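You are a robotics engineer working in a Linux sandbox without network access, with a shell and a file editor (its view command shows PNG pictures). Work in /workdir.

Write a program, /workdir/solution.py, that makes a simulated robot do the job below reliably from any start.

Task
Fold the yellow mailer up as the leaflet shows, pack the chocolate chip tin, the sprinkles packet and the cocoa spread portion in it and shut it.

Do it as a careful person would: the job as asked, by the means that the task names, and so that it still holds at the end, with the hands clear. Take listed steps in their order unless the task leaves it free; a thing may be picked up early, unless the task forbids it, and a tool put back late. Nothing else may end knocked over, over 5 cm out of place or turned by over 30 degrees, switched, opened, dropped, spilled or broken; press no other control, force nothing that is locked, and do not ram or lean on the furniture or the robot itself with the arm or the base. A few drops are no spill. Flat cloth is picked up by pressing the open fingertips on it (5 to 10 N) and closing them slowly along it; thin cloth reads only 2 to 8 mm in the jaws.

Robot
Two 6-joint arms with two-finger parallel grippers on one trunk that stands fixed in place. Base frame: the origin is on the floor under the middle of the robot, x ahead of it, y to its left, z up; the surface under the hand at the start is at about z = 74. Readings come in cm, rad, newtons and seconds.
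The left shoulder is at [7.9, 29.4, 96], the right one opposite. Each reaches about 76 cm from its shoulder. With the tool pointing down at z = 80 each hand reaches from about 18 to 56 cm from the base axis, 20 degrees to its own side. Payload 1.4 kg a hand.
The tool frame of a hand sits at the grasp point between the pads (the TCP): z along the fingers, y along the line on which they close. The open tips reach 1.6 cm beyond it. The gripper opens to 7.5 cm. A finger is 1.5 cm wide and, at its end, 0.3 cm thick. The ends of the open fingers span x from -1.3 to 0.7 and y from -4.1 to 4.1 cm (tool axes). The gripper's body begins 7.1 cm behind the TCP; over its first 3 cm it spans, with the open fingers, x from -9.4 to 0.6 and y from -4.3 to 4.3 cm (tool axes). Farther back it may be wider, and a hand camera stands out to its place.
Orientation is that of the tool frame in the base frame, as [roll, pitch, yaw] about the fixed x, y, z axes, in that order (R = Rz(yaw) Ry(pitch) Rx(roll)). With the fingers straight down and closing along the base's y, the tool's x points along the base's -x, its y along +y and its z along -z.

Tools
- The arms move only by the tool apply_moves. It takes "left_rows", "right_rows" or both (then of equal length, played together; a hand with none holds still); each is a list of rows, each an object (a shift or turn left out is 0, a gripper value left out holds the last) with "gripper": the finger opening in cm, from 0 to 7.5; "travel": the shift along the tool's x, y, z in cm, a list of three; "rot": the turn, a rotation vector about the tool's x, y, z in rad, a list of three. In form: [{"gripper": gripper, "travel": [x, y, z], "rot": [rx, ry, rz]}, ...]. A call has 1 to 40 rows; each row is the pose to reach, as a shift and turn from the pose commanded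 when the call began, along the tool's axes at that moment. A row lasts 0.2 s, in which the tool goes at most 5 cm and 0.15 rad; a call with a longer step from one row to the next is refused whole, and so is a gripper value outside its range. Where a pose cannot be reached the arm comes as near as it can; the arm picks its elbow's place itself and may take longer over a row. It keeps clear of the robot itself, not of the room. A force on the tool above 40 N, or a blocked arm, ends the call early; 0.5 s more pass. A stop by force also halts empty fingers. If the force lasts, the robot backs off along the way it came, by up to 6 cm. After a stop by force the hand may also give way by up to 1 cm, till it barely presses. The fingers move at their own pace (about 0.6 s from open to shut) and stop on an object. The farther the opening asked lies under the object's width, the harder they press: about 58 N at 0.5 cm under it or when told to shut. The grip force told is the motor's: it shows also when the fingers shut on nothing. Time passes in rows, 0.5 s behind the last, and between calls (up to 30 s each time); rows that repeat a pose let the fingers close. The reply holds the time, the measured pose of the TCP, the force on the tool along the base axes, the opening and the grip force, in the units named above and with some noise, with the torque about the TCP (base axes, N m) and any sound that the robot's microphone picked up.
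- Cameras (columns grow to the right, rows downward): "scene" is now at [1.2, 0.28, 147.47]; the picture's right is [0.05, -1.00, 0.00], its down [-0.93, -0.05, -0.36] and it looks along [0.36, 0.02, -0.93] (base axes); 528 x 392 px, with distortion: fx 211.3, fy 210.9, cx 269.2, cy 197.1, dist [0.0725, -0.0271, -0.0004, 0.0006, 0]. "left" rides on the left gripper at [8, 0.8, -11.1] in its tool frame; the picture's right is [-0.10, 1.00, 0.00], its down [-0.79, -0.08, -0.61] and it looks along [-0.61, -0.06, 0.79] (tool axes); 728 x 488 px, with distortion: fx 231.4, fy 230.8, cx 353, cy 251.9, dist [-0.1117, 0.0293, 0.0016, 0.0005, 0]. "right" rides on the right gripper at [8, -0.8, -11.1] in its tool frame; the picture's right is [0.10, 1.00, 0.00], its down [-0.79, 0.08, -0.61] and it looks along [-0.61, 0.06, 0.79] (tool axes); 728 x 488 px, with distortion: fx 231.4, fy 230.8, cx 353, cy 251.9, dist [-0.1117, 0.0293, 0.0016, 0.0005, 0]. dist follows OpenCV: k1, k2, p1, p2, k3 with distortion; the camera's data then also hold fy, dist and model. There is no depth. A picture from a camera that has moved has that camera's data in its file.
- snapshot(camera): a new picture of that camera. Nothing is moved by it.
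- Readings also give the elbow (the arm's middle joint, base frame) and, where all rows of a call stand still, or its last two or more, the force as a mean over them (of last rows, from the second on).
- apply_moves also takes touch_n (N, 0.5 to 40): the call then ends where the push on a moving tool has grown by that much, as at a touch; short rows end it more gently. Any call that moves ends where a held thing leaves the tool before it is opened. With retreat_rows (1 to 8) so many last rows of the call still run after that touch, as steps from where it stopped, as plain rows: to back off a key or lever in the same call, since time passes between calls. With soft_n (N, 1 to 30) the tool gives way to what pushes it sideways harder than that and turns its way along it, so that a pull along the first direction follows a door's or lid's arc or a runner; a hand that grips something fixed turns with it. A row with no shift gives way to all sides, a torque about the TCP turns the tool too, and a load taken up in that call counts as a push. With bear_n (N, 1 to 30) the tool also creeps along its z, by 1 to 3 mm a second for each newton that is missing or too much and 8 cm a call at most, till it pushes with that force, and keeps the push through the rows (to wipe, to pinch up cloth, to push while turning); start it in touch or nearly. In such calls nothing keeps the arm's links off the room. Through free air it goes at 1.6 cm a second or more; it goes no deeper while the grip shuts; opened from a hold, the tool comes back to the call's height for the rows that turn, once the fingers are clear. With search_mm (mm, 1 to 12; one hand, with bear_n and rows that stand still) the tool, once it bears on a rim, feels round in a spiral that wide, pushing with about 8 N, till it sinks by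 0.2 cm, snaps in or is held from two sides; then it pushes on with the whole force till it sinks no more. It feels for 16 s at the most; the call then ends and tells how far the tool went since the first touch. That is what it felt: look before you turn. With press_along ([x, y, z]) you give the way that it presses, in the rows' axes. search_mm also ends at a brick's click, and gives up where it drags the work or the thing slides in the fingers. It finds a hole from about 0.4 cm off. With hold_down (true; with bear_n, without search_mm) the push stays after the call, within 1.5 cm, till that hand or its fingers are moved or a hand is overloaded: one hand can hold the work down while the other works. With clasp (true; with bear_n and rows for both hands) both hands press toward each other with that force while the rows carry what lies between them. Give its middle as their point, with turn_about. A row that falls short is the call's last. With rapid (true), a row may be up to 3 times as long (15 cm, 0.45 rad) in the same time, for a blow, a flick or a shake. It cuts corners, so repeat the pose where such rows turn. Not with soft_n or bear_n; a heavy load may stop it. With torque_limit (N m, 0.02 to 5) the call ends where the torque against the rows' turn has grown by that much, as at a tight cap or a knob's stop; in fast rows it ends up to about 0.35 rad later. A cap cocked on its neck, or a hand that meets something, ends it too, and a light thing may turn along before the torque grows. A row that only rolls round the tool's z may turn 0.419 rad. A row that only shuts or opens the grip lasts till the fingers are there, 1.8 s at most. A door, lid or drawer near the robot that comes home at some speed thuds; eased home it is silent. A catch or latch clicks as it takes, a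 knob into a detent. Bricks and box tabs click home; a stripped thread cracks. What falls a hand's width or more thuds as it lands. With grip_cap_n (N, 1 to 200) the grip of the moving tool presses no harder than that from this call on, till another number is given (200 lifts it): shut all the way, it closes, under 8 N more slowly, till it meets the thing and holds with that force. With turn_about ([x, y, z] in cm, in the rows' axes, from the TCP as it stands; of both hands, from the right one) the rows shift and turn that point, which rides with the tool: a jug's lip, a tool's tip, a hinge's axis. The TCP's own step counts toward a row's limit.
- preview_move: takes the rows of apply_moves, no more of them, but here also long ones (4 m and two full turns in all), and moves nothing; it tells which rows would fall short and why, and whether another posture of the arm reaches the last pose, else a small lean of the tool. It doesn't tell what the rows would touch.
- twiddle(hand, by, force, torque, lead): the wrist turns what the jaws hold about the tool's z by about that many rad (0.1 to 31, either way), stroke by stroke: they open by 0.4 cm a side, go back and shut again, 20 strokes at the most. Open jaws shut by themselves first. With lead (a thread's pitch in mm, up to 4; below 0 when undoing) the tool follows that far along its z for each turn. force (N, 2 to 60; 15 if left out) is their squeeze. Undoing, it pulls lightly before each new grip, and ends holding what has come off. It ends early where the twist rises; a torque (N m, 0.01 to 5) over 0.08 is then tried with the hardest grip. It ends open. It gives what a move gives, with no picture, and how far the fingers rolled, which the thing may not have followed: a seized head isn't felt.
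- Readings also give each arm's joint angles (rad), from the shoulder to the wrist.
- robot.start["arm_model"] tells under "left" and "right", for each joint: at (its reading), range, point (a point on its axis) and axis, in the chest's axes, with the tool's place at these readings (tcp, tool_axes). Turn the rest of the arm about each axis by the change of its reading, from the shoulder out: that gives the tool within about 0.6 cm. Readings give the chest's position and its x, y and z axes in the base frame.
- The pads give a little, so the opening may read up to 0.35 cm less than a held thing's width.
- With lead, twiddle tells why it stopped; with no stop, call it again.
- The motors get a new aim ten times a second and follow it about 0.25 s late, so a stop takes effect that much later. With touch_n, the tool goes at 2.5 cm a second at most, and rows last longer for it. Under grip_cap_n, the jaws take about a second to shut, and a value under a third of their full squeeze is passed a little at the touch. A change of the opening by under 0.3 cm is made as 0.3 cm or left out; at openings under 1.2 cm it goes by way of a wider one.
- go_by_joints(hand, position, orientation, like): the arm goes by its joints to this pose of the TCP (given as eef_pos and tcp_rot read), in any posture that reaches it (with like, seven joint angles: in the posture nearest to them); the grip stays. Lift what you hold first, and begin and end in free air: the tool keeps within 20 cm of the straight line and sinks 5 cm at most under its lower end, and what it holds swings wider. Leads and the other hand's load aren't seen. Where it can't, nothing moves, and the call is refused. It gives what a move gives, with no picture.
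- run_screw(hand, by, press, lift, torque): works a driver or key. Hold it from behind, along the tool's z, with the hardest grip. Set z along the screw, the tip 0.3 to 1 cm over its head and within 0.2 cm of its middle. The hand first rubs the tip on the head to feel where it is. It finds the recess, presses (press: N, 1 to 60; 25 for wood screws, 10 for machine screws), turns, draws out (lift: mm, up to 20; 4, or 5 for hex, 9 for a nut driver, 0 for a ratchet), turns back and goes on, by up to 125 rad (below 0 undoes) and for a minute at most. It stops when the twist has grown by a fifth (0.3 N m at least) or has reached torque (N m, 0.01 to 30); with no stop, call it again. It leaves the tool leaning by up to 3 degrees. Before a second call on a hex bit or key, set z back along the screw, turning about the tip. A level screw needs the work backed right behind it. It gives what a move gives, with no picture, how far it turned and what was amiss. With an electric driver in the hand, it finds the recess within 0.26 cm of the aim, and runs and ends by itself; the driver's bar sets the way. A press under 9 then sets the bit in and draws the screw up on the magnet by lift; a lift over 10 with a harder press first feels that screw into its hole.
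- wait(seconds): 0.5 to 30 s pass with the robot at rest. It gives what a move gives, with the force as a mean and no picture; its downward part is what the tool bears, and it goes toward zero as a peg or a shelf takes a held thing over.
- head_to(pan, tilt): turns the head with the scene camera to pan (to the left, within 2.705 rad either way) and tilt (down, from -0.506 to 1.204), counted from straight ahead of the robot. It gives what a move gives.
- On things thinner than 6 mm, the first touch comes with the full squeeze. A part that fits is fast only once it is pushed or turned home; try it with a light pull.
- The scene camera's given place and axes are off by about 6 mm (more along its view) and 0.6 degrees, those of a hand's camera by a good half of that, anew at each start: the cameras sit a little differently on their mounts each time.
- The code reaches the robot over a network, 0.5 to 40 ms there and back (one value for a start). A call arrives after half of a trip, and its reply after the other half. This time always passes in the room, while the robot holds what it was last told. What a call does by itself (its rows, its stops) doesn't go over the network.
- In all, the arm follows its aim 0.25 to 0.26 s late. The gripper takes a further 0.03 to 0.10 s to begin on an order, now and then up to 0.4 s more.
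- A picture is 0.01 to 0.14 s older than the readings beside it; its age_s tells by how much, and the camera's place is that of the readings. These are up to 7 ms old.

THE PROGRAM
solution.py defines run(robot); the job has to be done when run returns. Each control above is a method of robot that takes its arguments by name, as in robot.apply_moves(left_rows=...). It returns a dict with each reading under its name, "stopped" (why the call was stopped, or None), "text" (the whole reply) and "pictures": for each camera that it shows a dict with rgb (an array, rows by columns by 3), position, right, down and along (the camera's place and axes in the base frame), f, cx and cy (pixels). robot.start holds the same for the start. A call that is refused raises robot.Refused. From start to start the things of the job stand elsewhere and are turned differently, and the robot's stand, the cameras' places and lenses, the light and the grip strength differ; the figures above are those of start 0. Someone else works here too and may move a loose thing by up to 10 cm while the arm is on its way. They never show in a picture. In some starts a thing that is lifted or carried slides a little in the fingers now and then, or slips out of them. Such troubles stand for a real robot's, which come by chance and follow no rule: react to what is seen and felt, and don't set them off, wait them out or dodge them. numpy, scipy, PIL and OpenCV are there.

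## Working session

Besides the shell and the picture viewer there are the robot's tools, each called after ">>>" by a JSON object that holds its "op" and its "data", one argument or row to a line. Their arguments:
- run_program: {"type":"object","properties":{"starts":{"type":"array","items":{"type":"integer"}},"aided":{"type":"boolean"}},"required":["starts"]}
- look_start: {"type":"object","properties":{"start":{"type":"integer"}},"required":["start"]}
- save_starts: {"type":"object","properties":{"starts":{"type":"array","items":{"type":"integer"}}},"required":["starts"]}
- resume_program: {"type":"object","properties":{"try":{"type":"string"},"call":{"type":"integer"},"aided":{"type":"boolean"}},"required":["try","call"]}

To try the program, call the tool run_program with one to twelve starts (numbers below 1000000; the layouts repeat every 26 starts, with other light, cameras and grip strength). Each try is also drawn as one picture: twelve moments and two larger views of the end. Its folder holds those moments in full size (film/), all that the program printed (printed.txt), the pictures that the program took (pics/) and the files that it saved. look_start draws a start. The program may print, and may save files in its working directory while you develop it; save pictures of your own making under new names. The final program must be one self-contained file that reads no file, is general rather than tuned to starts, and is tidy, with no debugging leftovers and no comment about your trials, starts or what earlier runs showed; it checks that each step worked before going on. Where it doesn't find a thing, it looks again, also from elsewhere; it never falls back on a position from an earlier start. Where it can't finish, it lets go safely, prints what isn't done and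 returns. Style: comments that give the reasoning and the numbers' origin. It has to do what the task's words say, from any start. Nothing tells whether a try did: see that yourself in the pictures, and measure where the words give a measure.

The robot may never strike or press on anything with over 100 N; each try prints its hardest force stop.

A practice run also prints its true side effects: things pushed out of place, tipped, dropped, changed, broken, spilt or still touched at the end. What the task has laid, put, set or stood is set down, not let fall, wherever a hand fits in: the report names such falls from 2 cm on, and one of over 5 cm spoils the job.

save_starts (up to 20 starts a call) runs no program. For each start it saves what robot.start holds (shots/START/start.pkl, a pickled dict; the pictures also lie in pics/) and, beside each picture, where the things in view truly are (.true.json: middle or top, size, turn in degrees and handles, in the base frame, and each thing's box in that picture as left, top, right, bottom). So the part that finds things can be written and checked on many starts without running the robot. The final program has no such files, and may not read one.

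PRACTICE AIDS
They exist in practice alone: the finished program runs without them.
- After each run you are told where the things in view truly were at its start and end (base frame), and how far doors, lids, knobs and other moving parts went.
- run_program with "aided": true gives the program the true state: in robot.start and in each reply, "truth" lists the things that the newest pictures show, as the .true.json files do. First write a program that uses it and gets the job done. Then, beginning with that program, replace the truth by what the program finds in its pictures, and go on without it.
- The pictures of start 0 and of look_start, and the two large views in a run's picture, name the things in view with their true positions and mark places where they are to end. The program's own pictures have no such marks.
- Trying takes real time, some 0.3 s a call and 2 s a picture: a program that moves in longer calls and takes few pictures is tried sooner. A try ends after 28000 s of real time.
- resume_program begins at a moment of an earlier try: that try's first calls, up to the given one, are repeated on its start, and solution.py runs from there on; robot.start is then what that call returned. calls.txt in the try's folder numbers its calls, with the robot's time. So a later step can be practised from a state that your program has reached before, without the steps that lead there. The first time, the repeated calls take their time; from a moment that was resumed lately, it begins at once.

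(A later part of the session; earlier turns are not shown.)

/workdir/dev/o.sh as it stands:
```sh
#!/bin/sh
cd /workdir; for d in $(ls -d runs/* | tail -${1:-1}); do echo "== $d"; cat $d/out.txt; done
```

>>> {"op": "run_program", "data": {
  "starts": [42,44,45,50,53,58,61,62],
  "aided": true
}}

```text
start 42: the program ran to its end; ended at 556 s after 263 calls; force stops 0; side effects: none; picture: runs/073_start42/film.png
truly, at the start (base frame, cm): yellow mailer middle [42.5, 21.3, 74.1], turned 95.0 degrees; chocolate chip tin middle [42.7, -26.1, 75.1], turned -81.0 degrees; yellow mailer inside top [42.1, 21.2, 74.2], turned 95.0 degrees; sprinkles packet middle [32.5, -20.2, 75.0], turned -63.0 degrees; cocoa spread portion middle [37.0, 50.2, 74.9], turned 142.0 degrees; yellow mailer left inner wall middle [44.2, 2.3, 74.1], turned to 0.0 degrees (shut 90.0, open 0.0); yellow mailer left back ear middle [35.2, 8.8, 74.1], turned to 0.0 degrees (shut 90.0, open 0.0); yellow mailer left wall top middle [43.9, 5.5, 74.1], turned to -0.0 degrees (shut 90.0, open 0.0); yellow mailer left lid wing middle [26.3, 8.8, 74.1], turned to 0.0 degrees (shut 90.0, open 0.0); yellow mailer right lid wing middle [24.4, 30.7, 74.1], turned to 0.0 degrees (shut 90.0, open 0.0); yellow mailer right back ear middle [33.1, 32.3, 74.1], turned to 0.0 degrees (shut 90.0, open 0.0); yellow mailer lid middle [25.5, 19.8, 74.1], turned to -0.0 degrees (shut 90.0, open 0.0); yellow mailer left outer wall middle [43.6, 8.7, 74.1], turned to -0.0 degrees (shut 90.0, open 0.0); yellow mailer back wall middle [34.0, 20.5, 74.1], turned to -0.0 degrees (shut 90.0, open 0.0); yellow mailer tuck flap middle [17.4, 19.0, 74.1], turned to -0.0 degrees (shut 90.0, open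 0.0); yellow mailer right outer wall middle [41.4, 33.8, 74.1], turned to -0.0 degrees (shut 90.0, open 0.0)
truly, at the end (base frame, cm): yellow mailer middle [42.2, 8.2, 74.1], turned -107.0 degrees; chocolate chip tin middle [45.6, -40.8, 75.1], turned -96.0 degrees; yellow mailer inside top [42.6, 8.0, 74.2], turned -107.0 degrees; sprinkles packet middle [36.2, -41.1, 75.0], turned -105.0 degrees; cocoa spread portion middle [37.0, 50.2, 74.9], turned 142.0 degrees; yellow mailer left wall top middle [44.9, 17.1, 80.1], turned to 96.4 degrees (shut 90.0, open 0.0); yellow mailer left front ear middle [41.9, 18.0, 76.9], turned to 89.5 degrees (shut 90.0, open 0.0); yellow mailer left lid wing middle [51.2, 16.9, 85.7], turned to -0.7 degrees (shut 90.0, open 0.0); yellow mailer left outer wall middle [45.0, 17.4, 77.1], turned to 89.6 degrees (shut 90.0, open 0.0); yellow mailer left inner wall middle [44.8, 16.9, 77.1], turned to 83.8 degrees (shut 90.0, open 0.0); hand tracker middle [60.8, -55.5, 80.2], turned -90.0 degrees; yellow mailer left back ear middle [48.0, 16.2, 77.0], turned to 89.5 degrees (shut 90.0, open 0.0); red tracker dock middle [60.8, -55.5, 76.9], turned -90.0 degrees; yellow mailer front wall middle [36.9, 9.7, 77.1], turned to 90.2 degrees (shut 90.0, open 0.0); yellow mailer tuck flap middle [48.4, 6.3, 93.7], turned to 0.8 degrees (shut 90.0, open 0.0); yellow mailer right inner wall middle [36.8, -10.1, 74.2], turned to 0.2 degrees (shut 90.0, open 0.0)
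truly, parts that move: yellow mailer left inner wall turns from 90 (shut) to 0 (open) degrees: 0 at the start, 0 to 108.3 on the way, 83.8 at the end; yellow mailer left back ear turns from 90 (shut) to 0 (open) degrees: 0 at the start, -30.7 to 157.5 on the way, 89.5 at the end; yellow mailer left wall top turns from 90 (shut) to 0 (open) degrees: -0 at the start, -0 to 99.8 on the way, 96.4 at the end; yellow mailer left lid wing turns from 90 (shut) to 0 (open) degrees: 0 at the start, -0.8 to 0.1 on the way, -0.7 at the end; yellow mailer right lid wing turns from 90 (shut) to 0 (open) degrees: 0 at the start, -0.4 to 0.5 on the way, -0.4 at the end; yellow mailer right back ear turns from 90 (shut) to 0 (open) degrees: 0 at the start, -64.5 to 171.1 on the way, 87.5 at the end; yellow mailer lid turns from 90 (shut) to 0 (open) degrees: -0 at the start, -5.9 to 10.3 on the way, -0 at the end; yellow mailer left outer wall turns from 90 (shut) to 0 (open) degrees: -0 at the start, -0 to 90.4 on the way, 89.6 at the end

start 44: the program ran to its end; ended at 929 s after 457 calls; force stops 0; side effects: cocoa spread portion was let fall 2 cm into its place; picture: runs/073_start44/film.png
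truly, at the start (base frame, cm): yellow mailer middle [54.0, 11.8, 74.1], turned 111.0 degrees; chocolate chip tin middle [39.9, -13.3, 75.1], turned 73.0 degrees; yellow mailer inside top [53.6, 11.6, 74.2], turned 111.0 degrees; sprinkles packet middle [49.0, -12.5, 75.0], turned 9.0 degrees; cocoa spread portion middle [39.3, 40.1, 74.9], turned -144.0 degrees; yellow mailer left lid wing middle [41.9, -4.7, 74.1], turned to 0.0 degrees (shut 90.0, open 0.0); yellow mailer tuck flap middle [30.4, 2.6, 74.1], turned to -0.0 degrees (shut 90.0, open 0.0); yellow mailer right lid wing middle [33.9, 15.8, 74.1], turned to 0.0 degrees (shut 90.0, open 0.0); yellow mailer right back ear middle [41.8, 19.7, 74.1], turned to 0.0 degrees (shut 90.0, open 0.0); yellow mailer lid middle [38.0, 5.6, 74.1], turned to -0.0 degrees (shut 90.0, open 0.0); yellow mailer right inner wall middle [47.1, 29.5, 74.1], turned to 0.0 degrees (shut 90.0, open 0.0); yellow mailer right wall top middle [48.2, 26.5, 74.1], turned to 0.0 degrees (shut 90.0, open 0.0); yellow mailer left back ear middle [50.4, -2.3, 74.1], turned to 0.0 degrees (shut 90.0, open 0.0); yellow mailer right outer wall middle [49.4, 23.5, 74.1], turned to -0.0 degrees (shut 90.0, open 0.0); yellow mailer back wall middle [45.9, 8.7, 74.1], turned to -0.0 degrees (shut 90.0, open 0.0); yellow mailer right front ear middle [57.6, 25.8, 74.1], turned to -0.0 degrees (shut 90.0, open 0.0)
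truly, at the end (base frame, cm): yellow mailer left wall top middle [41.3, 9.7, 80.1], turned to 84.3 degrees (shut 90.0, open 0.0); yellow mailer right wall top middle [41.1, -9.1, 80.1], turned to 86.6 degrees (shut 90.0, open 0.0); yellow mailer left outer wall middle [41.3, 9.9, 77.1], turned to 89.6 degrees (shut 90.0, open 0.0); yellow mailer left inner wall middle [41.3, 9.4, 77.2], turned to 95.3 degrees (shut 90.0, open 0.0); yellow mailer right outer wall middle [41.1, -9.3, 77.1], turned to 89.6 degrees (shut 90.0, open 0.0); yellow mailer right inner wall middle [41.1, -8.8, 77.2], turned to 92.7 degrees (shut 90.0, open 0.0); hand tracker middle [65.8, -55.5, 80.2], turned -90.0 degrees; spacer ring middle [38.8, 76.0, 75.1], turned -90.0 degrees; red tracker dock middle [65.8, -55.5, 76.9], turned -90.0 degrees
truly, parts that move: yellow mailer left lid wing turns from 90 (shut) to 0 (open) degrees: 0 at the start, 0 to 172 on the way, 97.8 at the end; yellow mailer tuck flap turns from 90 (shut) to 0 (open) degrees: -0 at the start, -0 to 114 on the way, 88.6 at the end; yellow mailer right lid wing turns from 90 (shut) to 0 (open) degrees: 0 at the start, 0 to 169.3 on the way, 96.5 at the end; yellow mailer right back ear turns from 90 (shut) to 0 (open) degrees: 0 at the start, -51.6 to 168.8 on the way, 89.5 at the end; yellow mailer lid turns from 90 (shut) to 0 (open) degrees: -0 at the start, -5.2 to 91 on the way, 91 at the end; yellow mailer right inner wall turns from 90 (shut) to 0 (open) degrees: 0 at the start, 0 to 107.9 on the way, 92.7 at the end; yellow mailer right wall top turns from 90 (shut) to 0 (open) degrees: 0 at the start, -0.2 to 100.4 on the way, 86.6 at the end; yellow mailer left back ear turns from 90 (shut) to 0 (open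) degrees: 0 at the start, -23.8 to 157.1 on the way, 89.5 at the end

start 45: the program ran to its end; ended at 902 s after 445 calls; force stops 0; side effects: none; picture: runs/073_start45/film.png
truly, at the start (base frame, cm): yellow mailer middle [49.1, 7.7, 74.1], turned 84.0 degrees; chocolate chip tin middle [47.5, -48.7, 75.1], turned -152.0 degrees; yellow mailer inside top [48.7, 7.7, 74.2], turned 84.0 degrees; sprinkles packet middle [43.3, -27.4, 75.0], turned 70.0 degrees; cocoa spread portion middle [44.9, 40.4, 74.9], turned -53.0 degrees; yellow mailer tuck flap middle [23.9, 10.4, 74.1], turned to -0.0 degrees (shut 90.0, open 0.0); yellow mailer lid middle [32.1, 9.5, 74.1], turned to -0.0 degrees (shut 90.0, open 0.0); yellow mailer right lid wing middle [33.1, 20.5, 74.1], turned to 0.0 degrees (shut 90.0, open 0.0); yellow mailer left lid wing middle [30.7, -1.4, 74.1], turned to 0.0 degrees (shut 90.0, open 0.0); yellow mailer back wall middle [40.5, 8.6, 74.1], turned to -0.0 degrees (shut 90.0, open 0.0); yellow mailer right back ear middle [41.9, 20.3, 74.1], turned to 0.0 degrees (shut 90.0, open 0.0); yellow mailer left back ear middle [39.4, -3.1, 74.1], turned to 0.0 degrees (shut 90.0, open 0.0); yellow mailer right outer wall middle [50.4, 20.2, 74.1], turned to -0.0 degrees (shut 90.0, open 0.0); yellow mailer left outer wall middle [47.7, -4.8, 74.1], turned to -0.0 degrees (shut 90.0, open 0.0); hand tracker middle [65.8, -65.5, 80.2], turned -90.0 degrees; yellow mailer right wall top middle [50.8, 23.4, 74.1], turned to 0.0 degrees (shut 90.0, open 0.0)
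truly, at the end (base frame, cm): spacer ring middle [38.8, 66.0, 75.1], turned -90.0 degrees; yellow mailer left wall top middle [44.3, 10.0, 80.1], turned to 87.4 degrees (shut 90.0, open 0.0); spacer ring middle [38.8, 73.5, 75.1], turned -90.0 degrees; yellow mailer right wall top middle [43.2, -8.7, 80.1], turned to 94.5 degrees (shut 90.0, open 0.0); yellow mailer left outer wall middle [44.3, 10.3, 77.1], turned to 89.6 degrees (shut 90.0, open 0.0); yellow mailer left inner wall middle [44.3, 9.8, 77.2], turned to 92.3 degrees (shut 90.0, open 0.0); yellow mailer right outer wall middle [43.2, -8.9, 77.1], turned to 89.6 degrees (shut 90.0, open 0.0); yellow mailer right inner wall middle [43.2, -8.4, 77.1], turned to 84.8 degrees (shut 90.0, open 0.0); yellow mailer right lid wing middle [43.1, -8.0, 77.6], turned to 90.8 degrees (shut 90.0, open 0.0); medium tier middle [51.3, 72.0, 75.5], turned -90.0 degrees
truly, parts that move: yellow mailer tuck flap turns from 90 (shut) to 0 (open) degrees: -0 at the start, -1.2 to 114.6 on the way, 88.7 at the end; yellow mailer lid turns from 90 (shut) to 0 (open) degrees: -0 at the start, -5 to 90.9 on the way, 90.9 at the end; yellow mailer right lid wing turns from 90 (shut) to 0 (open) degrees: 0 at the start, 0 to 158.6 on the way, 90.8 at the end; yellow mailer left lid wing turns from 90 (shut) to 0 (open) degrees: 0 at the start, 0 to 171.8 on the way, 96.4 at the end; yellow mailer back wall turns from 90 (shut) to 0 (open) degrees: -0 at the start, -0.1 to 158.7 on the way, 91.2 at the end; yellow mailer right back ear turns from 90 (shut) to 0 (open) degrees: 0 at the start, -51.9 to 167.6 on the way, 89.5 at the end; yellow mailer left back ear turns from 90 (shut) to 0 (open) degrees: 0 at the start, -23.9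 to 157.5 on the way, 89.5 at the end; yellow mailer right outer wall turns from 90 (shut) to 0 (open) degrees: -0 at the start, -0.2 to 90.4 on the way, 89.6 at the end

start 50: the program ran to its end; ended at 1007 s after 511 calls; force stops 0; side effects: none; picture: runs/073_start50/film.png
truly, at the start (base frame, cm): yellow mailer middle [45.4, 12.5, 74.1], turned 69.0 degrees; chocolate chip tin middle [44.5, -27.1, 75.1], turned 114.0 degrees; yellow mailer inside top [45.0, 12.6, 74.2], turned 69.0 degrees; sprinkles packet middle [56.6, -4.0, 75.0], turned 176.0 degrees; cocoa spread portion middle [41.8, 38.6, 74.9], turned -86.0 degrees; yellow mailer left inner wall middle [38.6, -5.2, 74.1], turned to 0.0 degrees (shut 90.0, open 0.0); yellow mailer left wall top middle [39.7, -2.3, 74.1], turned to 0.0 degrees (shut 90.0, open 0.0); yellow mailer left outer wall middle [40.9, 0.7, 74.1], turned to -0.0 degrees (shut 90.0, open 0.0); yellow mailer left back ear middle [33.3, 4.5, 74.1], turned to 0.0 degrees (shut 90.0, open 0.0); yellow mailer lid middle [29.5, 18.7, 74.1], turned to -0.0 degrees (shut 90.0, open 0.0); yellow mailer right lid wing middle [33.3, 29.0, 74.1], turned to 0.0 degrees (shut 90.0, open 0.0); yellow mailer left lid wing middle [25.4, 8.4, 74.1], turned to 0.0 degrees (shut 90.0, open 0.0); yellow mailer back wall middle [37.4, 15.6, 74.1], turned to -0.0 degrees (shut 90.0, open 0.0); yellow mailer left front ear middle [49.0, -1.6, 74.1], turned to -0.0 degrees (shut 90.0, open 0.0); yellow mailer tuck flap middle [21.8, 21.6, 74.1], turned to -0.0 degrees (shut 90.0, open 0.0); yellow mailer right back ear middle [41.8, 26.6, 74.1], turned to 0.0 degrees (shut 90.0, open 0.0)
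truly, at the end (base frame, cm): yellow mailer middle [39.2, 1.1, 74.1], turned -96.0 degrees; chocolate chip tin middle [42.1, 0.1, 75.3], turned 93.0 degrees; sprinkles packet middle [40.8, -4.3, 75.2], turned 83.0 degrees; hand tracker middle [60.8, -50.5, 80.2], turned -90.0 degrees; red tracker dock middle [60.8, -50.5, 76.9], turned -90.0 degrees; yellow mailer left wall top middle [40.2, 10.4, 80.1], turned to 84.6 degrees (shut 90.0, open 0.0); yellow mailer left lid wing middle [39.6, 9.5, 81.3], turned to 97.6 degrees (shut 90.0, open 0.0); yellow mailer right wall top middle [38.1, -8.2, 80.1], turned to 85.7 degrees (shut 90.0, open 0.0); yellow mailer left outer wall middle [40.2, 10.6, 77.1], turned to 89.6 degrees (shut 90.0, open 0.0); yellow mailer right lid wing middle [37.7, -7.4, 81.3], turned to 94.3 degrees (shut 90.0, open 0.0); yellow mailer left inner wall middle [40.2, 10.1, 77.2], turned to 94.9 degrees (shut 90.0, open 0.0); hand tracker middle [60.8, -62.5, 80.2], turned -90.0 degrees; yellow mailer right outer wall middle [38.1, -8.5, 77.1], turned to 89.6 degrees (shut 90.0, open 0.0); yellow tracker dock middle [60.8, -62.5, 76.9], turned -90.0 degrees; yellow mailer tuck flap middle [32.8, 1.8, 85.5], turned to 45.8 degrees (shut 90.0, open 0.0); yellow mailer lid middle [40.0, 1.0, 83.1], turned to 55.8 degrees (shut 90.0, open 0.0)
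truly, parts that move: yellow mailer left inner wall turns from 90 (shut) to 0 (open) degrees: 0 at the start, 0 to 108.8 on the way, 94.9 at the end; yellow mailer left wall top turns from 90 (shut) to 0 (open) degrees: 0 at the start, -0.1 to 99.8 on the way, 84.6 at the end; yellow mailer left outer wall turns from 90 (shut) to 0 (open) degrees: -0 at the start, -0 to 90.5 on the way, 89.6 at the end; yellow mailer left back ear turns from 90 (shut) to 0 (open) degrees: 0 at the start, -27.2 to 155.9 on the way, 89.5 at the end; yellow mailer lid turns from 90 (shut) to 0 (open) degrees: -0 at the start, -3.3 to 87.8 on the way, 55.8 at the end; yellow mailer right lid wing turns from 90 (shut) to 0 (open) degrees: 0 at the start, -0.5 to 168.5 on the way, 94.3 at the end; yellow mailer left lid wing turns from 90 (shut) to 0 (open) degrees: 0 at the start, 0 to 171.8 on the way, 97.6 at the end; yellow mailer back wall turns from 90 (shut) to 0 (open) degrees: -0 at the start, -0.1 to 160.6 on the way, 91.3 at the end

start 53: the program ran to its end; ended at 578 s after 278 calls; force stops 0; side effects: none; picture: runs/073_start53/film.png
truly, at the start (base frame, cm): yellow mailer middle [51.1, 4.6, 74.1], turned 4.0 degrees; chocolate chip tin middle [41.0, -24.5, 75.1], turned -114.0 degrees; yellow mailer inside top [51.1, 5.0, 74.2], turned 4.0 degrees; sprinkles packet middle [58.6, -29.4, 75.0], turned 90.0 degrees; cocoa spread portion middle [32.9, 36.1, 74.9], turned 59.0 degrees; yellow mailer left front ear middle [40.0, -4.7, 74.1], turned to -0.0 degrees (shut 90.0, open 0.0); yellow mailer left inner wall middle [32.1, 3.2, 74.1], turned to 0.0 degrees (shut 90.0, open 0.0); yellow mailer left wall top middle [35.3, 3.4, 74.1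], turned to 0.0 degrees (shut 90.0, open 0.0); yellow mailer left outer wall middle [38.5, 3.6, 74.1], turned to -0.0 degrees (shut 90.0, open 0.0); yellow mailer front wall middle [51.7, -3.9, 74.1], turned to 0.0 degrees (shut 90.0, open 0.0); yellow mailer left back ear middle [38.7, 12.1, 74.1], turned to 0.0 degrees (shut 90.0, open 0.0); yellow mailer left lid wing middle [38.8, 21.0, 74.1], turned to 0.0 degrees (shut 90.0, open 0.0); yellow mailer back wall middle [50.4, 13.2, 74.1], turned to -0.0 degrees (shut 90.0, open 0.0); yellow mailer right front ear middle [63.5, -2.9, 74.1], turned to -0.0 degrees (shut 90.0, open 0.0); yellow mailer lid middle [49.8, 21.6, 74.1], turned to -0.0 degrees (shut 90.0, open 0.0); yellow mailer right outer wall middle [63.7, 5.6, 74.1], turned to -0.0 degrees (shut 90.0, open 0.0)
truly, at the end (base frame, cm): yellow mailer middle [43.3, 3.8, 79.4], turned -115.0 degrees; chocolate chip tin middle [46.4, -41.4, 75.1], turned -130.0 degrees; yellow mailer inside top [43.5, 3.7, 79.1], turned -115.0 degrees; sprinkles packet middle [36.0, -41.5, 75.0], turned 75.0 degrees; cocoa spread portion middle [46.1, 41.5, 74.9], turned 105.0 degrees; yellow mailer right inner wall middle [35.3, -13.5, 79.5], turned to 0.4 degrees (shut 90.0, open 0.0); yellow mailer left inner wall middle [51.5, 21.0, 79.5], turned to 0.1 degrees (shut 90.0, open 0.0); yellow mailer left wall top middle [50.1, 18.1, 79.5], turned to 0.4 degrees (shut 90.0, open 0.0); hand tracker middle [60.8, -55.5, 80.2], turned -90.0 degrees; yellow mailer left outer wall middle [48.7, 15.2, 79.5], turned to 0.6 degrees (shut 90.0, open 0.0); yellow mailer right wall top middle [36.6, -10.5, 79.5], turned to 0.6 degrees (shut 90.0, open 0.0); yellow mailer left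 front ear middle [48.9, 11.4, 83.5], turned to 91.4 degrees (shut 90.0, open 0.0); red tracker dock middle [60.8, -55.5, 76.9], turned -90.0 degrees; yellow mailer right outer wall middle [37.9, -7.6, 79.5], turned to 0.8 degrees (shut 90.0, open 0.0); spacer ring middle [33.8, 76.0, 75.1], turned -90.0 degrees; yellow mailer right front ear middle [41.0, -5.4, 83.5], turned to 90.1 degrees (shut 90.0, open 0.0)
truly, parts that move: yellow mailer left front ear turns from 90 (shut) to 0 (open) degrees: -0 at the start, -14.2 to 159.8 on the way, 91.4 at the end; yellow mailer left inner wall turns from 90 (shut) to 0 (open) degrees: 0 at the start, 0 to 0.1 on the way, 0.1 at the end; yellow mailer left wall top turns from 90 (shut) to 0 (open) degrees: 0 at the start, -0.1 to 0.4 on the way, 0.4 at the end; yellow mailer left outer wall turns from 90 (shut) to 0 (open) degrees: -0 at the start, -0 to 0.6 on the way, 0.6 at the end; yellow mailer front wall turns from 90 (shut) to 0 (open) degrees: 0 at the start, 0 to 144.8 on the way, 86 at the end; yellow mailer left back ear turns from 90 (shut) to 0 (open) degrees: 0 at the start, -27 to 151.6 on the way, 86.7 at the end; yellow mailer left lid wing turns from 90 (shut) to 0 (open) degrees: 0 at the start, -3.8 to 0.2 on the way, -0.2 at the end; yellow mailer back wall turns from 90 (shut) to 0 (open) degrees: -0 at the start, -0 to 160.4 on the way, 73 at the end

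start 58: the program ran to its end; ended at 599 s after 279 calls; force stops 0; side effects: none; picture: runs/073_start58/film.png
truly, at the start (base frame, cm): yellow mailer middle [46.2, 19.1, 74.1], turned -93.0 degrees; chocolate chip tin middle [41.1, -17.7, 75.1], turned -37.0 degrees; yellow mailer inside top [46.6, 19.1, 74.2], turned -93.0 degrees; sprinkles packet middle [53.4, -8.6, 75.0], turned 103.0 degrees; cocoa spread portion middle [54.7, 49.7, 74.9], turned 1.0 degrees; yellow mailer right front ear middle [37.1, 7.8, 74.1], turned to -0.0 degrees (shut 90.0, open 0.0); yellow mailer front wall middle [37.7, 19.6, 74.1], turned to 0.0 degrees (shut 90.0, open 0.0); yellow mailer left front ear middle [38.5, 31.4, 74.1], turned to -0.0 degrees (shut 90.0, open 0.0); yellow mailer right inner wall middle [45.1, 0.1, 74.1], turned to 0.0 degrees (shut 90.0, open 0.0); yellow mailer right wall top middle [45.3, 3.3, 74.1], turned to 0.0 degrees (shut 90.0, open 0.0); yellow mailer right outer wall middle [45.5, 6.5, 74.1], turned to -0.0 degrees (shut 90.0, open 0.0); yellow mailer left outer wall middle [47.0, 31.7, 74.1], turned to -0.0 degrees (shut 90.0, open 0.0); yellow mailer left wall top middle [47.1, 34.9, 74.1], turned to 0.0 degrees (shut 90.0, open 0.0); yellow mailer left inner wall middle [47.3, 38.1, 74.1], turned to 0.0 degrees (shut 90.0, open 0.0); yellow mailer back wall middle [54.8, 18.6, 74.1], turned to -0.0 degrees (shut 90.0, open 0.0); yellow mailer right back ear middle [54.0, 6.8, 74.1], turned to 0.0 degrees (shut 90.0, open 0.0)
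truly, at the end (base frame, cm): yellow mailer middle [39.6, 1.2, 74.1], turned -107.0 degrees; chocolate chip tin middle [46.7, -41.0, 75.1], turned -52.0 degrees; yellow mailer inside top [40.0, 1.1, 74.2], turned -107.0 degrees; sprinkles packet middle [57.2, -40.9, 75.0], turned 75.0 degrees; cocoa spread portion middle [54.7, 49.7, 74.9], turned 1.0 degrees; yellow mailer right lid wing middle [41.8, -10.9, 85.7], turned to 0.1 degrees (shut 90.0, open 0.0); yellow mailer right wall top middle [36.9, -7.8, 80.1], turned to 92.4 degrees (shut 90.0, open 0.0); yellow mailer left wall top middle [42.3, 10.2, 80.1], turned to 87.6 degrees (shut 90.0, open 0.0); yellow mailer left lid wing middle [48.1, 10.2, 85.7], turned to 0.3 degrees (shut 90.0, open 0.0); yellow mailer left front ear middle [39.3, 11.1, 76.9], turned to 89.5 degrees (shut 90.0, open 0.0); yellow mailer right outer wall middle [36.9, -8.0, 77.1], turned to 89.6 degrees (shut 90.0, open 0.0); yellow mailer right back ear middle [40.0, -8.6, 77.0], turned to 89.9 degrees (shut 90.0, open 0.0); yellow mailer left outer wall middle [42.4, 10.4, 77.1], turned to 89.6 degrees (shut 90.0, open 0.0); yellow mailer right inner wall middle [37.0, -7.5, 77.1], turned to 88.0 degrees (shut 90.0, open 0.0); yellow mailer left inner wall middle [42.2, 10.0, 77.2], turned to 92.6 degrees (shut 90.0, open 0.0); yellow mailer left back ear middle [45.3, 9.3, 77.0], turned to 89.5 degrees (shut 90.0, open 0.0)
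truly, parts that move: yellow mailer right front ear turns from 90 (shut) to 0 (open) degrees: -0 at the start, -4 to 166.9 on the way, 89.5 at the end; yellow mailer front wall turns from 90 (shut) to 0 (open) degrees: 0 at the start, 0 to 139.5 on the way, 90.1 at the end; yellow mailer left front ear turns from 90 (shut) to 0 (open) degrees: -0 at the start, -4 to 156.5 on the way, 89.5 at the end; yellow mailer right inner wall turns from 90 (shut) to 0 (open) degrees: 0 at the start, 0 to 109.1 on the way, 88 at the end; yellow mailer right wall top turns from 90 (shut) to 0 (open) degrees: 0 at the start, -0.2 to 99.7 on the way, 92.4 at the end; yellow mailer right outer wall turns from 90 (shut) to 0 (open) degrees: -0 at the start, -1.5 to 90.5 on the way, 89.6 at the end; yellow mailer left outer wall turns from 90 (shut) to 0 (open) degrees: -0 at the start, -0 to 90.4 on the way, 89.6 at the end; yellow mailer left wall top turns from 90 (shut) to 0 (open) degrees: 0 at the start, -0.1 to 100 on the way, 87.6 at the end

start 61: the program ran to its end; ended at 705 s after 325 calls; force stops 0; side effects: none; picture: runs/073_start61/film.png
truly, at the start (base frame, cm): yellow mailer middle [53.5, 5.2, 74.1], turned 39.0 degrees; chocolate chip tin middle [64.8, -13.2, 75.1], turned 2.0 degrees; yellow mailer inside top [53.2, 5.5, 74.2], turned 39.0 degrees; sprinkles packet middle [47.8, -22.1, 75.0], turned -26.0 degrees; cocoa spread portion middle [61.6, 29.9, 74.9], turned -148.0 degrees; yellow mailer left inner wall middle [38.7, -6.8, 74.1], turned to -0.0 degrees (shut 90.0, open 0.0); yellow mailer left wall top middle [41.2, -4.8, 74.1], turned to -0.0 degrees (shut 90.0, open 0.0); yellow mailer left lid wing middle [34.0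, 11.6, 74.1], turned to 0.0 degrees (shut 90.0, open 0.0); yellow mailer left front ear middle [49.6, -8.8, 74.1], turned to -0.0 degrees (shut 90.0, open 0.0); yellow mailer left outer wall middle [43.7, -2.8, 74.1], turned to -0.0 degrees (shut 90.0, open 0.0); yellow mailer tuck flap middle [37.5, 24.8, 74.1], turned to 0.0 degrees (shut 90.0, open 0.0); yellow mailer lid middle [42.6, 18.4, 74.1], turned to -0.0 degrees (shut 90.0, open 0.0); yellow mailer left back ear middle [39.0, 4.2, 74.1], turned to 0.0 degrees (shut 90.0, open 0.0); yellow mailer back wall middle [48.0, 11.9, 74.1], turned to -0.0 degrees (shut 90.0, open 0.0); yellow mailer right lid wing middle [51.1, 25.5, 74.1], turned to 0.0 degrees (shut 90.0, open 0.0); yellow mailer front wall middle [58.9, -1.4, 74.1], turned to 0.0 degrees (shut 90.0, open 0.0)
truly, at the end (base frame, cm): yellow mailer middle [41.8, -0.8, 74.1], turned -110.0 degrees; chocolate chip tin middle [47.4, -40.9, 75.1], turned -12.0 degrees; yellow mailer inside top [42.2, -0.9, 74.2], turned -110.0 degrees; sprinkles packet middle [59.1, -41.0, 75.0], turned -105.0 degrees; cocoa spread portion middle [47.2, 41.3, 74.9], turned -75.0 degrees; yellow mailer right lid wing middle [43.4, -13.0, 85.7], turned to 0.9 degrees (shut 90.0, open 0.0); yellow mailer right wall top middle [38.6, -9.6, 80.1], turned to 96.3 degrees (shut 90.0, open 0.0); yellow mailer right outer wall middle [38.5, -9.8, 77.1], turned to 89.6 degrees (shut 90.0, open 0.0); yellow mailer right inner wall middle [38.7, -9.4, 77.1], turned to 83.9 degrees (shut 90.0, open 0.0); yellow mailer left front ear middle [42.0, 9.1, 76.9], turned to 89.5 degrees (shut 90.0, open 0.0); yellow mailer left wall top middle [45.0, 8.1, 80.1], turned to 91.2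 degrees (shut 90.0, open 0.0); yellow mailer left lid wing middle [50.9, 7.6, 85.7], turned to 0.4 degrees (shut 90.0, open 0.0); yellow mailer left outer wall middle [45.0, 8.3, 77.1], turned to 89.6 degrees (shut 90.0, open 0.0); yellow mailer tuck flap middle [47.3, -2.7, 93.8], turned to 0.2 degrees (shut 90.0, open 0.0); yellow mailer left inner wall middle [44.9, 7.8, 77.1], turned to 89.0 degrees (shut 90.0, open 0.0); yellow mailer lid middle [47.2, -2.7, 85.6], turned to -0.3 degrees (shut 90.0, open 0.0)
truly, parts that move: yellow mailer left inner wall turns from 90 (shut) to 0 (open) degrees: -0 at the start, -0 to 105.7 on the way, 89 at the end; yellow mailer left wall top turns from 90 (shut) to 0 (open) degrees: -0 at the start, -0.1 to 100.2 on the way, 91.2 at the end; yellow mailer left lid wing turns from 90 (shut) to 0 (open) degrees: 0 at the start, 0 to 0.8 on the way, 0.4 at the end; yellow mailer left front ear turns from 90 (shut) to 0 (open) degrees: -0 at the start, -5.9 to 164.6 on the way, 89.5 at the end; yellow mailer left outer wall turns from 90 (shut) to 0 (open) degrees: -0 at the start, -0.1 to 90.4 on the way, 89.6 at the end; yellow mailer tuck flap turns from 90 (shut) to 0 (open) degrees: 0 at the start, 0 to 3.3 on the way, 0.2 at the end; yellow mailer lid turns from 90 (shut) to 0 (open) degrees: -0 at the start, -3.4 to 10.1 on the way, -0.3 at the end; yellow mailer left back ear turns from 90 (shut) to 0 (open) degrees: 0 at the start, -22.1 to 153.7 on the way, 89.5 at the end

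start 62: the program ran to its end; ended at 964 s after 493 calls; force stops 0; side effects: none; picture: runs/073_start62/film.png
truly, at the start (base frame, cm): yellow mailer middle [38.8, -6.1, 74.1], turned -126.0 degrees; chocolate chip tin middle [62.6, -35.1, 75.1], turned -177.0 degrees; yellow mailer inside top [39.1, -6.3, 74.2], turned -126.0 degrees; sprinkles packet middle [50.1, -40.6, 75.0], turned 71.0 degrees; cocoa spread portion middle [43.1, 20.0, 74.9], turned 152.0 degrees; yellow mailer front wall middle [31.9, -1.0, 74.1], turned to 0.0 degrees (shut 90.0, open 0.0); yellow mailer left front ear middle [38.9, 8.4, 74.1], turned to -0.0 degrees (shut 90.0, open 0.0); yellow mailer right front ear middle [25.0, -10.6, 74.1], turned to -0.0 degrees (shut 90.0, open 0.0); yellow mailer left outer wall middle [46.2, 4.1, 74.1], turned to -0.0 degrees (shut 90.0, open 0.0); yellow mailer right outer wall middle [31.3, -16.3, 74.1], turned to -0.0 degrees (shut 90.0, open 0.0); yellow mailer left wall top middle [48.1, 6.7, 74.1], turned to 0.0 degrees (shut 90.0, open 0.0); yellow mailer right wall top middle [29.4, -18.9, 74.1], turned to 0.0 degrees (shut 90.0, open 0.0); yellow mailer left inner wall middle [50.0, 9.2, 74.1], turned to 0.0 degrees (shut 90.0, open 0.0); yellow mailer back wall middle [45.7, -11.2, 74.1], turned to -0.0 degrees (shut 90.0, open 0.0); yellow mailer right inner wall middle [27.5, -21.4, 74.1], turned to 0.0 degrees (shut 90.0, open 0.0); yellow mailer left back ear middle [52.6, -1.6, 74.1], turned to 0.0 degrees (shut 90.0, open 0.0)
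truly, at the end (base frame, cm): spacer ring middle [33.8, 66.0, 75.1], turned -90.0 degrees; yellow mailer left wall top middle [42.2, 10.2, 80.1], turned to 86.8 degrees (shut 90.0, open 0.0); spacer ring middle [33.8, 73.5, 75.1], turned -90.0 degrees; yellow mailer right wall top middle [40.7, -8.4, 80.1], turned to 91.9 degrees (shut 90.0, open 0.0); yellow mailer left outer wall middle [42.2, 10.5, 77.1], turned to 89.6 degrees (shut 90.0, open 0.0); yellow mailer left inner wall middle [42.2, 10.0, 77.2], turned to 92.9 degrees (shut 90.0, open 0.0); medium tier middle [46.3, 72.0, 75.5], turned -90.0 degrees; yellow mailer right outer wall middle [40.6, -8.7, 77.1], turned to 89.6 degrees (shut 90.0, open 0.0); yellow mailer right inner wall middle [40.7, -8.2, 77.1], turned to 87.4 degrees (shut 90.0, open 0.0); yellow mailer right lid wing middle [40.6, -7.6, 77.6], turned to 94.9 degrees (shut 90.0, open 0.0); hand tracker middle [60.8, -65.5, 80.2], turned -90.0 degrees; red tracker dock middle [60.8, -65.5, 76.9], turned -90.0 degrees; spacer ring middle [33.8, 81.0, 75.1], turned -90.0 degrees
truly, parts that move: yellow mailer front wall turns from 90 (shut) to 0 (open) degrees: 0 at the start, 0 to 141.5 on the way, 89.2 at the end; yellow mailer left front ear turns from 90 (shut) to 0 (open) degrees: -0 at the start, -7.5 to 156.9 on the way, 89.5 at the end; yellow mailer right front ear turns from 90 (shut) to 0 (open) degrees: -0 at the start, -7.5 to 158.5 on the way, 89.5 at the end; yellow mailer left outer wall turns from 90 (shut) to 0 (open) degrees: -0 at the start, -0 to 90.4 on the way, 89.6 at the end; yellow mailer right outer wall turns from 90 (shut) to 0 (open) degrees: -0 at the start, -0.8 to 90.4 on the way, 89.6 at the end; yellow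 mailer left wall top turns from 90 (shut) to 0 (open) degrees: 0 at the start, -0.1 to 98 on the way, 86.8 at the end; yellow mailer right wall top turns from 90 (shut) to 0 (open) degrees: 0 at the start, -0.3 to 102.7 on the way, 91.9 at the end; yellow mailer left inner wall turns from 90 (shut) to 0 (open) degrees: 0 at the start, 0 to 106.4 on the way, 92.9 at the end
```

```bash
cd /workdir; sh dev/o.sh 8 | grep -v "^ *File\|^    \|^[0-3] #\|click, click"
```

```text
== runs/073_start42
4 #106 t214 fold front wall up (35.3,0.5)-91 e0.3/0 front=85?
5 #146 t316 fold back wall up (51.3,3.6)89 e0.3/0 be-=-31 be+=-31 back=98? front=62/69?
6 #177 t370 turn front to robot (42.2,0.3)-91 e0.3/1 be-=-30? be+=-30? back=89? front=85?
7 #198 t426 fold right ears in (42.0,0.4)-91 e0.3/1 be-=-28? be+=98? back=82? fe+=92? front=85?
8 #219 t479 fold left ears in (41.3,0.5)-90 e0.2/0 be-=90? be+=98? back=70? fe+=91/94? front=85? fe-=85
   ! 241 None ['left hand out of reach, approached as far as the arm can: row 3 (row 3: the arm would meet the other arm; short by 1.2 cm and 0.035 rad)']
   TROUBLE #241 roll and lock the left side an arm fell short of its path ['lock_side', 'seat_tabs', 'move']
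   ! 243 None ['left hand out of reach, approached as far as the arm can: row 1 (row 1: the arm would meet the other arm; short by 1.6 cm and 0.017 rad)']
   ! 245 None ['right hand out of reach, approached as far as the arm can: row 3 (row 3: the arm would meet the other arm; short by 0.7 cm and 0.0 rad)']
   hands close 245 1.2 j5 plate
   AGAIN #253 roll and lock the left side (42.2,8.2)-107 e3.8/130 i-=84/52 be-=90/86 t-=96/120 be+=88/92? o-=90/40 back=88/128? fe+=91/85? front=90/41 fe-=90/-24
   TROUBLE #253 roll and lock the left side the right hand cannot reach [54. 14. 80.] ['lock_side', 'draw_back_wall', 'swing']
9 #263 t556 roll and lock left side (42.2,8.2)-107 e3.6/131 i-=84/55 be-=90/81 t-=96/121 be+=88/92? o-=90/42 back=88/133? fe+=91/85? front=90/39 fe-=90/-23
Traceback (most recent call last):
<run_path>.Failed: the right hand cannot reach [54. 14. 80.]

== runs/073_start44
4 #102 t214 fold front wall up (39.4,-0.1)-90 e0.6/-0 front=84?
5 #144 t315 fold back wall up (51.4,3.2)90 e0.6/0 be+=-24 be-=-24 back=96? front=70?
6 #176 t368 turn front to robot (42.1,-0.2)-90 e0.5/-0 be+=-24? be-=-24? back=88? front=84?
7 #197 t422 fold right ears in (42.0,-0.1)-90 e0.6/-0 be+=97? be-=-21 back=78? fe+=91 front=84?
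8 #218 t472 fold left ears in (41.7,0.0)-91 e0.6/0 be+=97? be-=90? back=69? fe+=91/94 front=85? fe-=90
9 #249 t537 roll and lock left side (42.3,0.3)-92 e0.5/-0 be+=89/95? fe+=91
10 #272 t592 roll and lock right side (42.4,0.3)-92 e0.6/-0 
11 #292 t626 pack chocolate chip tin (42.4,0.3)-92 e0.5/-0   in[ 0.4 -0.8  1.2] 152 t0
12 #311 t658 pack sprinkles packet (42.3,0.0)-90 e0.6/-1   in[ 5.5 -0.5  1.1] 0 t0
13 #334 t696 pack cocoa spread portion (42.0,0.2)-89 e0.5/0   in[-5.1  0.3  1. ] 1 t0
14 #365 t754 fold left wing in (41.7,0.1)-89 e0.6/-0 w-=99
15 #396 t810 fold right wing in (41.4,0.1)-89 e0.4/-1 w-=98 w+=97
16 #415 t863 crease flap (41.2,0.2)-89 e0.4/-0 w-=98/101 flap=54/51? w+=96/100
17 #457 t929 shut lid (41.2,0.3)-91 e0.6/0 w-=98? flap=89? w+=96? lid=91/95?  in[0.  3.  1.2] 153 t0  in[5.3 2.1 1.1] -3 t0  in[-5.3  2.5  1. ] -1 t0
== runs/073_start45
4 #91 t183 fold front wall up (39.8,-0.2)-88 e0.4/0 front=83?
5 #135 t285 fold back wall up (52.0,3.6)90 e0.4/0 back=96? be+=-24 be-=-24 front=70?
6 #164 t335 turn front to robot (42.6,0.3)-90 e0.4/-0 back=89? be+=-24? be-=-24? front=83?
7 #185 t391 fold right ears in (42.8,0.0)-91 e0.4/0 back=78? be+=96? be-=-19? front=84? fe+=95?
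8 #206 t444 fold left ears in (42.9,0.4)-91 e0.5/0 back=69? be+=96/99? be-=90/93? front=84? fe-=92 fe+=95/98
9 #236 t508 roll and lock left side (43.6,0.5)-92 e0.3/-0 be+=89/94? fe+=94
10 #259 t563 roll and lock right side (44.0,0.3)-92 e0.3/-0 
11 #281 t599 pack chocolate chip tin (44.0,0.3)-92 e0.4/-0   in[ 0.  -0.8  1.2] -63 t0
12 #300 t633 pack sprinkles packet (43.9,0.1)-91 e0.4/0   in[5.5 0.1 1.1] -179 t0
13 #322 t669 pack cocoa spread portion (43.7,0.4)-91 e0.4/1   in[-5.8  0.3  1. ] -14 t0
14 #353 t727 fold left wing in (43.5,0.3)-91 e0.3/0 w-=99
15 #384 t784 fold right wing in (43.3,0.4)-90 e0.4/-0 w+=91 w-=99
16 #403 t837 crease flap (43.6,0.7)-93 e0.4/-0 flap=51/48? w+=91/95 w-=96
17 #445 t902 shut lid (43.7,0.7)-93 e0.4/-0 flap=89? lid=91/94? w+=91/94 w-=96?  in[-1.1  2.9  1.2] -58 t0  in[5.5 2.2 1.1] 179 t0  in[-5.6  2.5  1. ] -6 t0
== runs/073_start50
4 #123 t237 fold front wall up (35.4,-0.5)-87 e0.2/-0 front=84?
5 #167 t338 fold back wall up (51.3,3.7)91 e0.2/-0 be-=-27 back=98? be+=-27 front=62/68?
6 #199 t391 turn front to robot (42.0,0.4)-90 e0.3/0 be-=-27? back=86? be+=-27? front=84?
7 #220 t446 fold right ears in (41.8,0.0)-90 e0.2/-1 be-=-26? back=81? be+=99? front=85? fe+=92?
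8 #241 t499 fold left ears in (41.5,0.2)-90 e0.2/-0 be-=89? back=70? fe-=88 be+=99? front=85? fe+=92?
9 #271 t564 roll and lock left side (42.1,0.6)-92 e0.1/0 be+=89/94? fe+=91?
10 #294 t621 roll and lock right side (42.5,0.6)-92 e0.2/0 
11 #315 t657 pack chocolate chip tin (42.5,0.6)-92 e0.2/0   in[ 0.1 -0.6  1.2] -171 t0
12 #336 t692 pack sprinkles packet (42.5,0.6)-92 e0.3/0   in[5.4 0.2 1.1] -178 t0
13 #357 t726 pack cocoa spread portion (42.4,0.7)-92 e0.2/-0   in[-5.5 -0.7  1. ] -1 t0
14 #389 t784 fold left wing in (42.0,0.7)-93 e0.1/0 w-=99
15 #420 t839 fold right wing in (42.0,0.8)-94 e0.2/-0 w+=97 w-=98
16 #439 t890 crease flap (41.5,0.8)-94 e0.1/-1 w+=94/99 w-=98 flap=53/50?
   AGAIN #481 shut the lid (37.0,1.8)-104 e0.2/0 lid=56/58? w+=94 w-=98 flap=46/17
17 #511 t1007 shut lid (39.2,1.1)-96 e0.2/-0 lid=56 w+=94 w-=98 flap=46  in[0.7 3.  1.2] -171 t0  in[5.2 2.2 1.1] 179 t0  in[-5.4  1.1  1. ] -8 t0
Traceback (most recent call last):
<run_path>.Failed: it did not work

== runs/073_start53
4 #123 t228 fold front wall up (35.3,-0.6)-88 e0.4/0 front=86?
5 #158 t322 fold back wall up (52.0,3.7)90 e0.4/1 front=67/70? be-=-27? back=97? be+=-27
   ! 161 None ['the left forearm leant on something, up to 6 N']
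   ! 162 None ['the left forearm leant on something, up to 6 N']
6 #190 t376 turn front to robot (42.4,0.7)-90 e0.4/-0 front=86? be-=-24? back=82? be+=-20?
7 #211 t430 fold right ears in (41.9,0.6)-91 e0.4/0 front=86? be-=-24? back=94? fe+=91? be+=22/86?
   AGAIN #232 fold the left ears in (41.1,0.8)-91 e0.4/0 fe-=92 front=87? be-=4 back=95? fe+=91? be+=21/92?
8 #248 t526 fold left ears in (41.1,0.9)-92 e0.4/0 fe-=92 front=87? be-=87? back=69? fe+=91/93? be+=21?
   TROUBLE #255 roll and lock the left side the mailer is not where it was ['lock_side', 'draw_back_wall', 'look']
   AGAIN #266 roll and lock the left side (43.3,3.8)-115 tilt73 e20.6/-60 fe-=91/-24 t-=0/91 front=86/-31? be-=87/-24? back=73/-25? fe+=90/-8 lid=-1/-24? be+=12/-3?
   TROUBLE #267 roll and lock the left side the right hand cannot reach [ 51. -13.  73.] ['lock_side', 'draw_back_wall', 'move']
9 #278 t578 roll and lock left side (43.3,3.8)-115 tilt73 e11.8/26 fe-=91/109 t-=0/89 front=86/-31? be-=87/-24? back=73/-23? fe+=90/72 lid=-1/-24? be+=12/-2?
Traceback (most recent call last):
<run_path>.Failed: the right hand cannot reach [ 51. -13.  73.]

== runs/073_start58
4 #87 t159 fold front wall up (45.3,2.1)-88 e0.6/-0 front=83?
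5 #129 t261 fold back wall up (52.1,4.0)90 e0.4/0 front=71? back=95? be+=-21 be-=-21
6 #158 t310 turn front to robot (42.4,0.5)-90 e0.4/-0 front=83? back=88? be+=-21? be-=-21
7 #179 t366 fold right ears in (42.6,0.1)-91 e0.5/0 fe+=96 front=83? back=79? be+=96/99? be-=-18
8 #200 t419 fold left ears in (42.5,0.3)-91 e0.5/0 fe+=96 front=83? fe-=90 back=68? be+=96 be-=91?
9 #230 t488 roll and lock left side (43.0,0.5)-93 e0.5/0 fe+=96 be+=89/93
   TROUBLE #244 roll and lock the right side an arm fell short of its path ['lock_side', 'seat_tabs', 'move']
   ! 246 None ['left hand out of reach, approached as far as the arm can: row 1 (row 1: the arm would meet the other arm; short by 2.9 cm and 0.035 rad)']
   AGAIN #256 roll and lock the right side (41.1,0.4)-99 e0.4/-1 fe+=90/98? i+=88/31 t+=93/40 o+=90/86 be+=90/93 lid=2/4?
   ! 267 None ['right hand out of reach, approached as far as the arm can: row 1 (row 1: the arm would meet the other arm; short by 0.7 cm and 0.07 rad)']
   TROUBLE #267 roll and lock the right side an arm fell short of its path ['lock_side', 'seat_tabs', 'move']
   ! 269 None ['left hand out of reach, approached as far as the arm can: row 1 (row 1: the arm would meet the other arm; short by 2.8 cm and 0.035 rad)']
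10 #279 t599 roll and lock right side (39.6,1.2)-107 e0.5/0 fe+=90/98? i+=88/48 t+=92/64 o+=90 be+=90/97 lid=2/4?
Traceback (most recent call last):
<run_path>.Failed: an arm fell short of its path

== runs/073_start61
4 #119 t235 fold front wall up (49.9,-0.2)-87 e0.4/0 front=83?
5 #161 t337 fold back wall up (50.9,4.2)88 e0.2/-0 be-=-22/-25 back=95? front=72? be+=-22
6 #189 t386 turn front to robot (45.2,0.3)-90 e0.2/-0 be-=-22 back=89? front=84? be+=-22?
   AGAIN #210 fold the right ears in (44.7,-0.6)-92 e0.3/-0 be-=-22? back=94? front=84? be+=25/29 fe+=93
7 #226 t484 fold right ears in (44.9,-1.0)-93 e0.3/-0 be-=-20? back=80? front=84? be+=94/98 fe+=93
8 #247 t536 fold left ears in (45.0,-0.6)-93 e0.4/-0 fe-=94 be-=88? back=68? front=84? be+=94 fe+=93
9 #278 t599 roll and lock left side (45.6,-0.6)-95 e0.3/-0 be+=89/93 fe+=93
   TROUBLE #292 roll and lock the right side an arm fell short of its path ['lock_side', 'seat_tabs', 'move']
   ! 294 None ['left hand out of reach, approached as far as the arm can: row 1 (row 1: the arm would meet the other arm; short by 2.8 cm and 0.035 rad)']
   hands close 295 1.4 plate j5
   ! 299 None ['right hand out of reach, approached as far as the arm can: row 19 (row 19: joint 4 at its end (1 is at the shoulder); short by 0.8 cm and 0.017 rad)']
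   AGAIN #303 roll and lock the right side (43.2,-0.8)-104 e0.3/0 be+=90/94 o+=90/86 fe+=90/95? t+=88/38 i+=92/31
   ! 313 None ['right hand out of reach, approached as far as the arm can: row 3 (row 3: the arm would meet the other arm; short by 0.6 cm and 0.035 rad)']
   TROUBLE #313 roll and lock the right side an arm fell short of its path ['lock_side', 'seat_tabs', 'move']
   ! 315 None ['left hand out of reach, approached as far as the arm can: row 1 (row 1: the arm would meet the other arm; short by 2.9 cm and 0.035 rad)']
   hands close 316 1.1 plate j5
10 #325 t705 roll and lock right side (41.8,-0.8)-110 e0.3/0 be+=90/100? o+=90/83 fe+=90/96? t+=96/40 i+=84/33
Traceback (most recent call last):
<run_path>.Failed: an arm fell short of its path

== runs/073_start62
4 #100 t194 fold front wall up (34.9,0.3)-89 e0.3/0 front=84?
5 #155 t315 fold back wall up (51.9,4.4)90 e0.2/-0 front=65/69? back=97? be-=-28? be+=-28
6 #185 t368 turn front to robot (42.0,0.4)-90 e0.2/0 front=84? back=88? be-=-27? be+=-27?
7 #206 t421 fold right ears in (41.7,0.1)-91 e0.2/1 front=84? fe+=91? back=81? be-=-26? be+=99/102?
8 #227 t475 fold left ears in (41.5,0.3)-91 e0.3/1 front=84? fe-=90 fe+=91? back=69? be-=90/93? be+=99?
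9 #257 t538 roll and lock left side (41.8,0.5)-92 e0.2/-0 fe+=91/88 be+=89/93?
10 #280 t594 roll and lock right side (41.9,0.2)-92 e0.1/1 
   ! 289 stopped in row 3 (right hand): the held thing left the tool; the commanded pose is now the measured one ['stopped in row 3 (right hand): the held thing left the tool; the commanded pose is now the measured one']
   TROUBLE #289 pack the chocolate chip tin stopped in row 3 (right hand): the held thing left the tool; the commanded pose is now the measured one ['pack', 'pick_up', 'move']
   AGAIN #300 pack the chocolate chip tin (41.9,0.2)-92 e0.2/0   at[43.6, -38.5, 75.1] 158.0 t0
11 #321 t656 pack chocolate chip tin (41.9,0.2)-92 e0.2/1   in[-0.   0.2  1.2] -111 t0
12 #346 t695 pack sprinkles packet (41.9,0.2)-91 e0.2/-0   in[5.4 0.5 1.1] -179 t0
13 #369 t732 pack cocoa spread portion (41.8,0.4)-92 e0.1/1   in[-5.5 -1.1  1. ] -180 t0
14 #400 t788 fold left wing in (41.8,0.5)-92 e0.2/0 w-=95
15 #432 t846 fold right wing in (41.6,0.5)-92 e0.2/-0 w+=97 w-=93
16 #451 t899 crease flap (41.5,0.7)-93 e0.1/-0 w+=95/99 w-=94/97 flap=54/50?
17 #493 t964 shut lid (41.4,0.9)-95 e0.1/0 w+=95 lid=91/95? w-=94/97? flap=89?  in[0.7 3.  1.2] -109 t0  in[5.3 2.2 1.1] 179 t0  in[-5.5  2.6  1. ] -180 t0
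```

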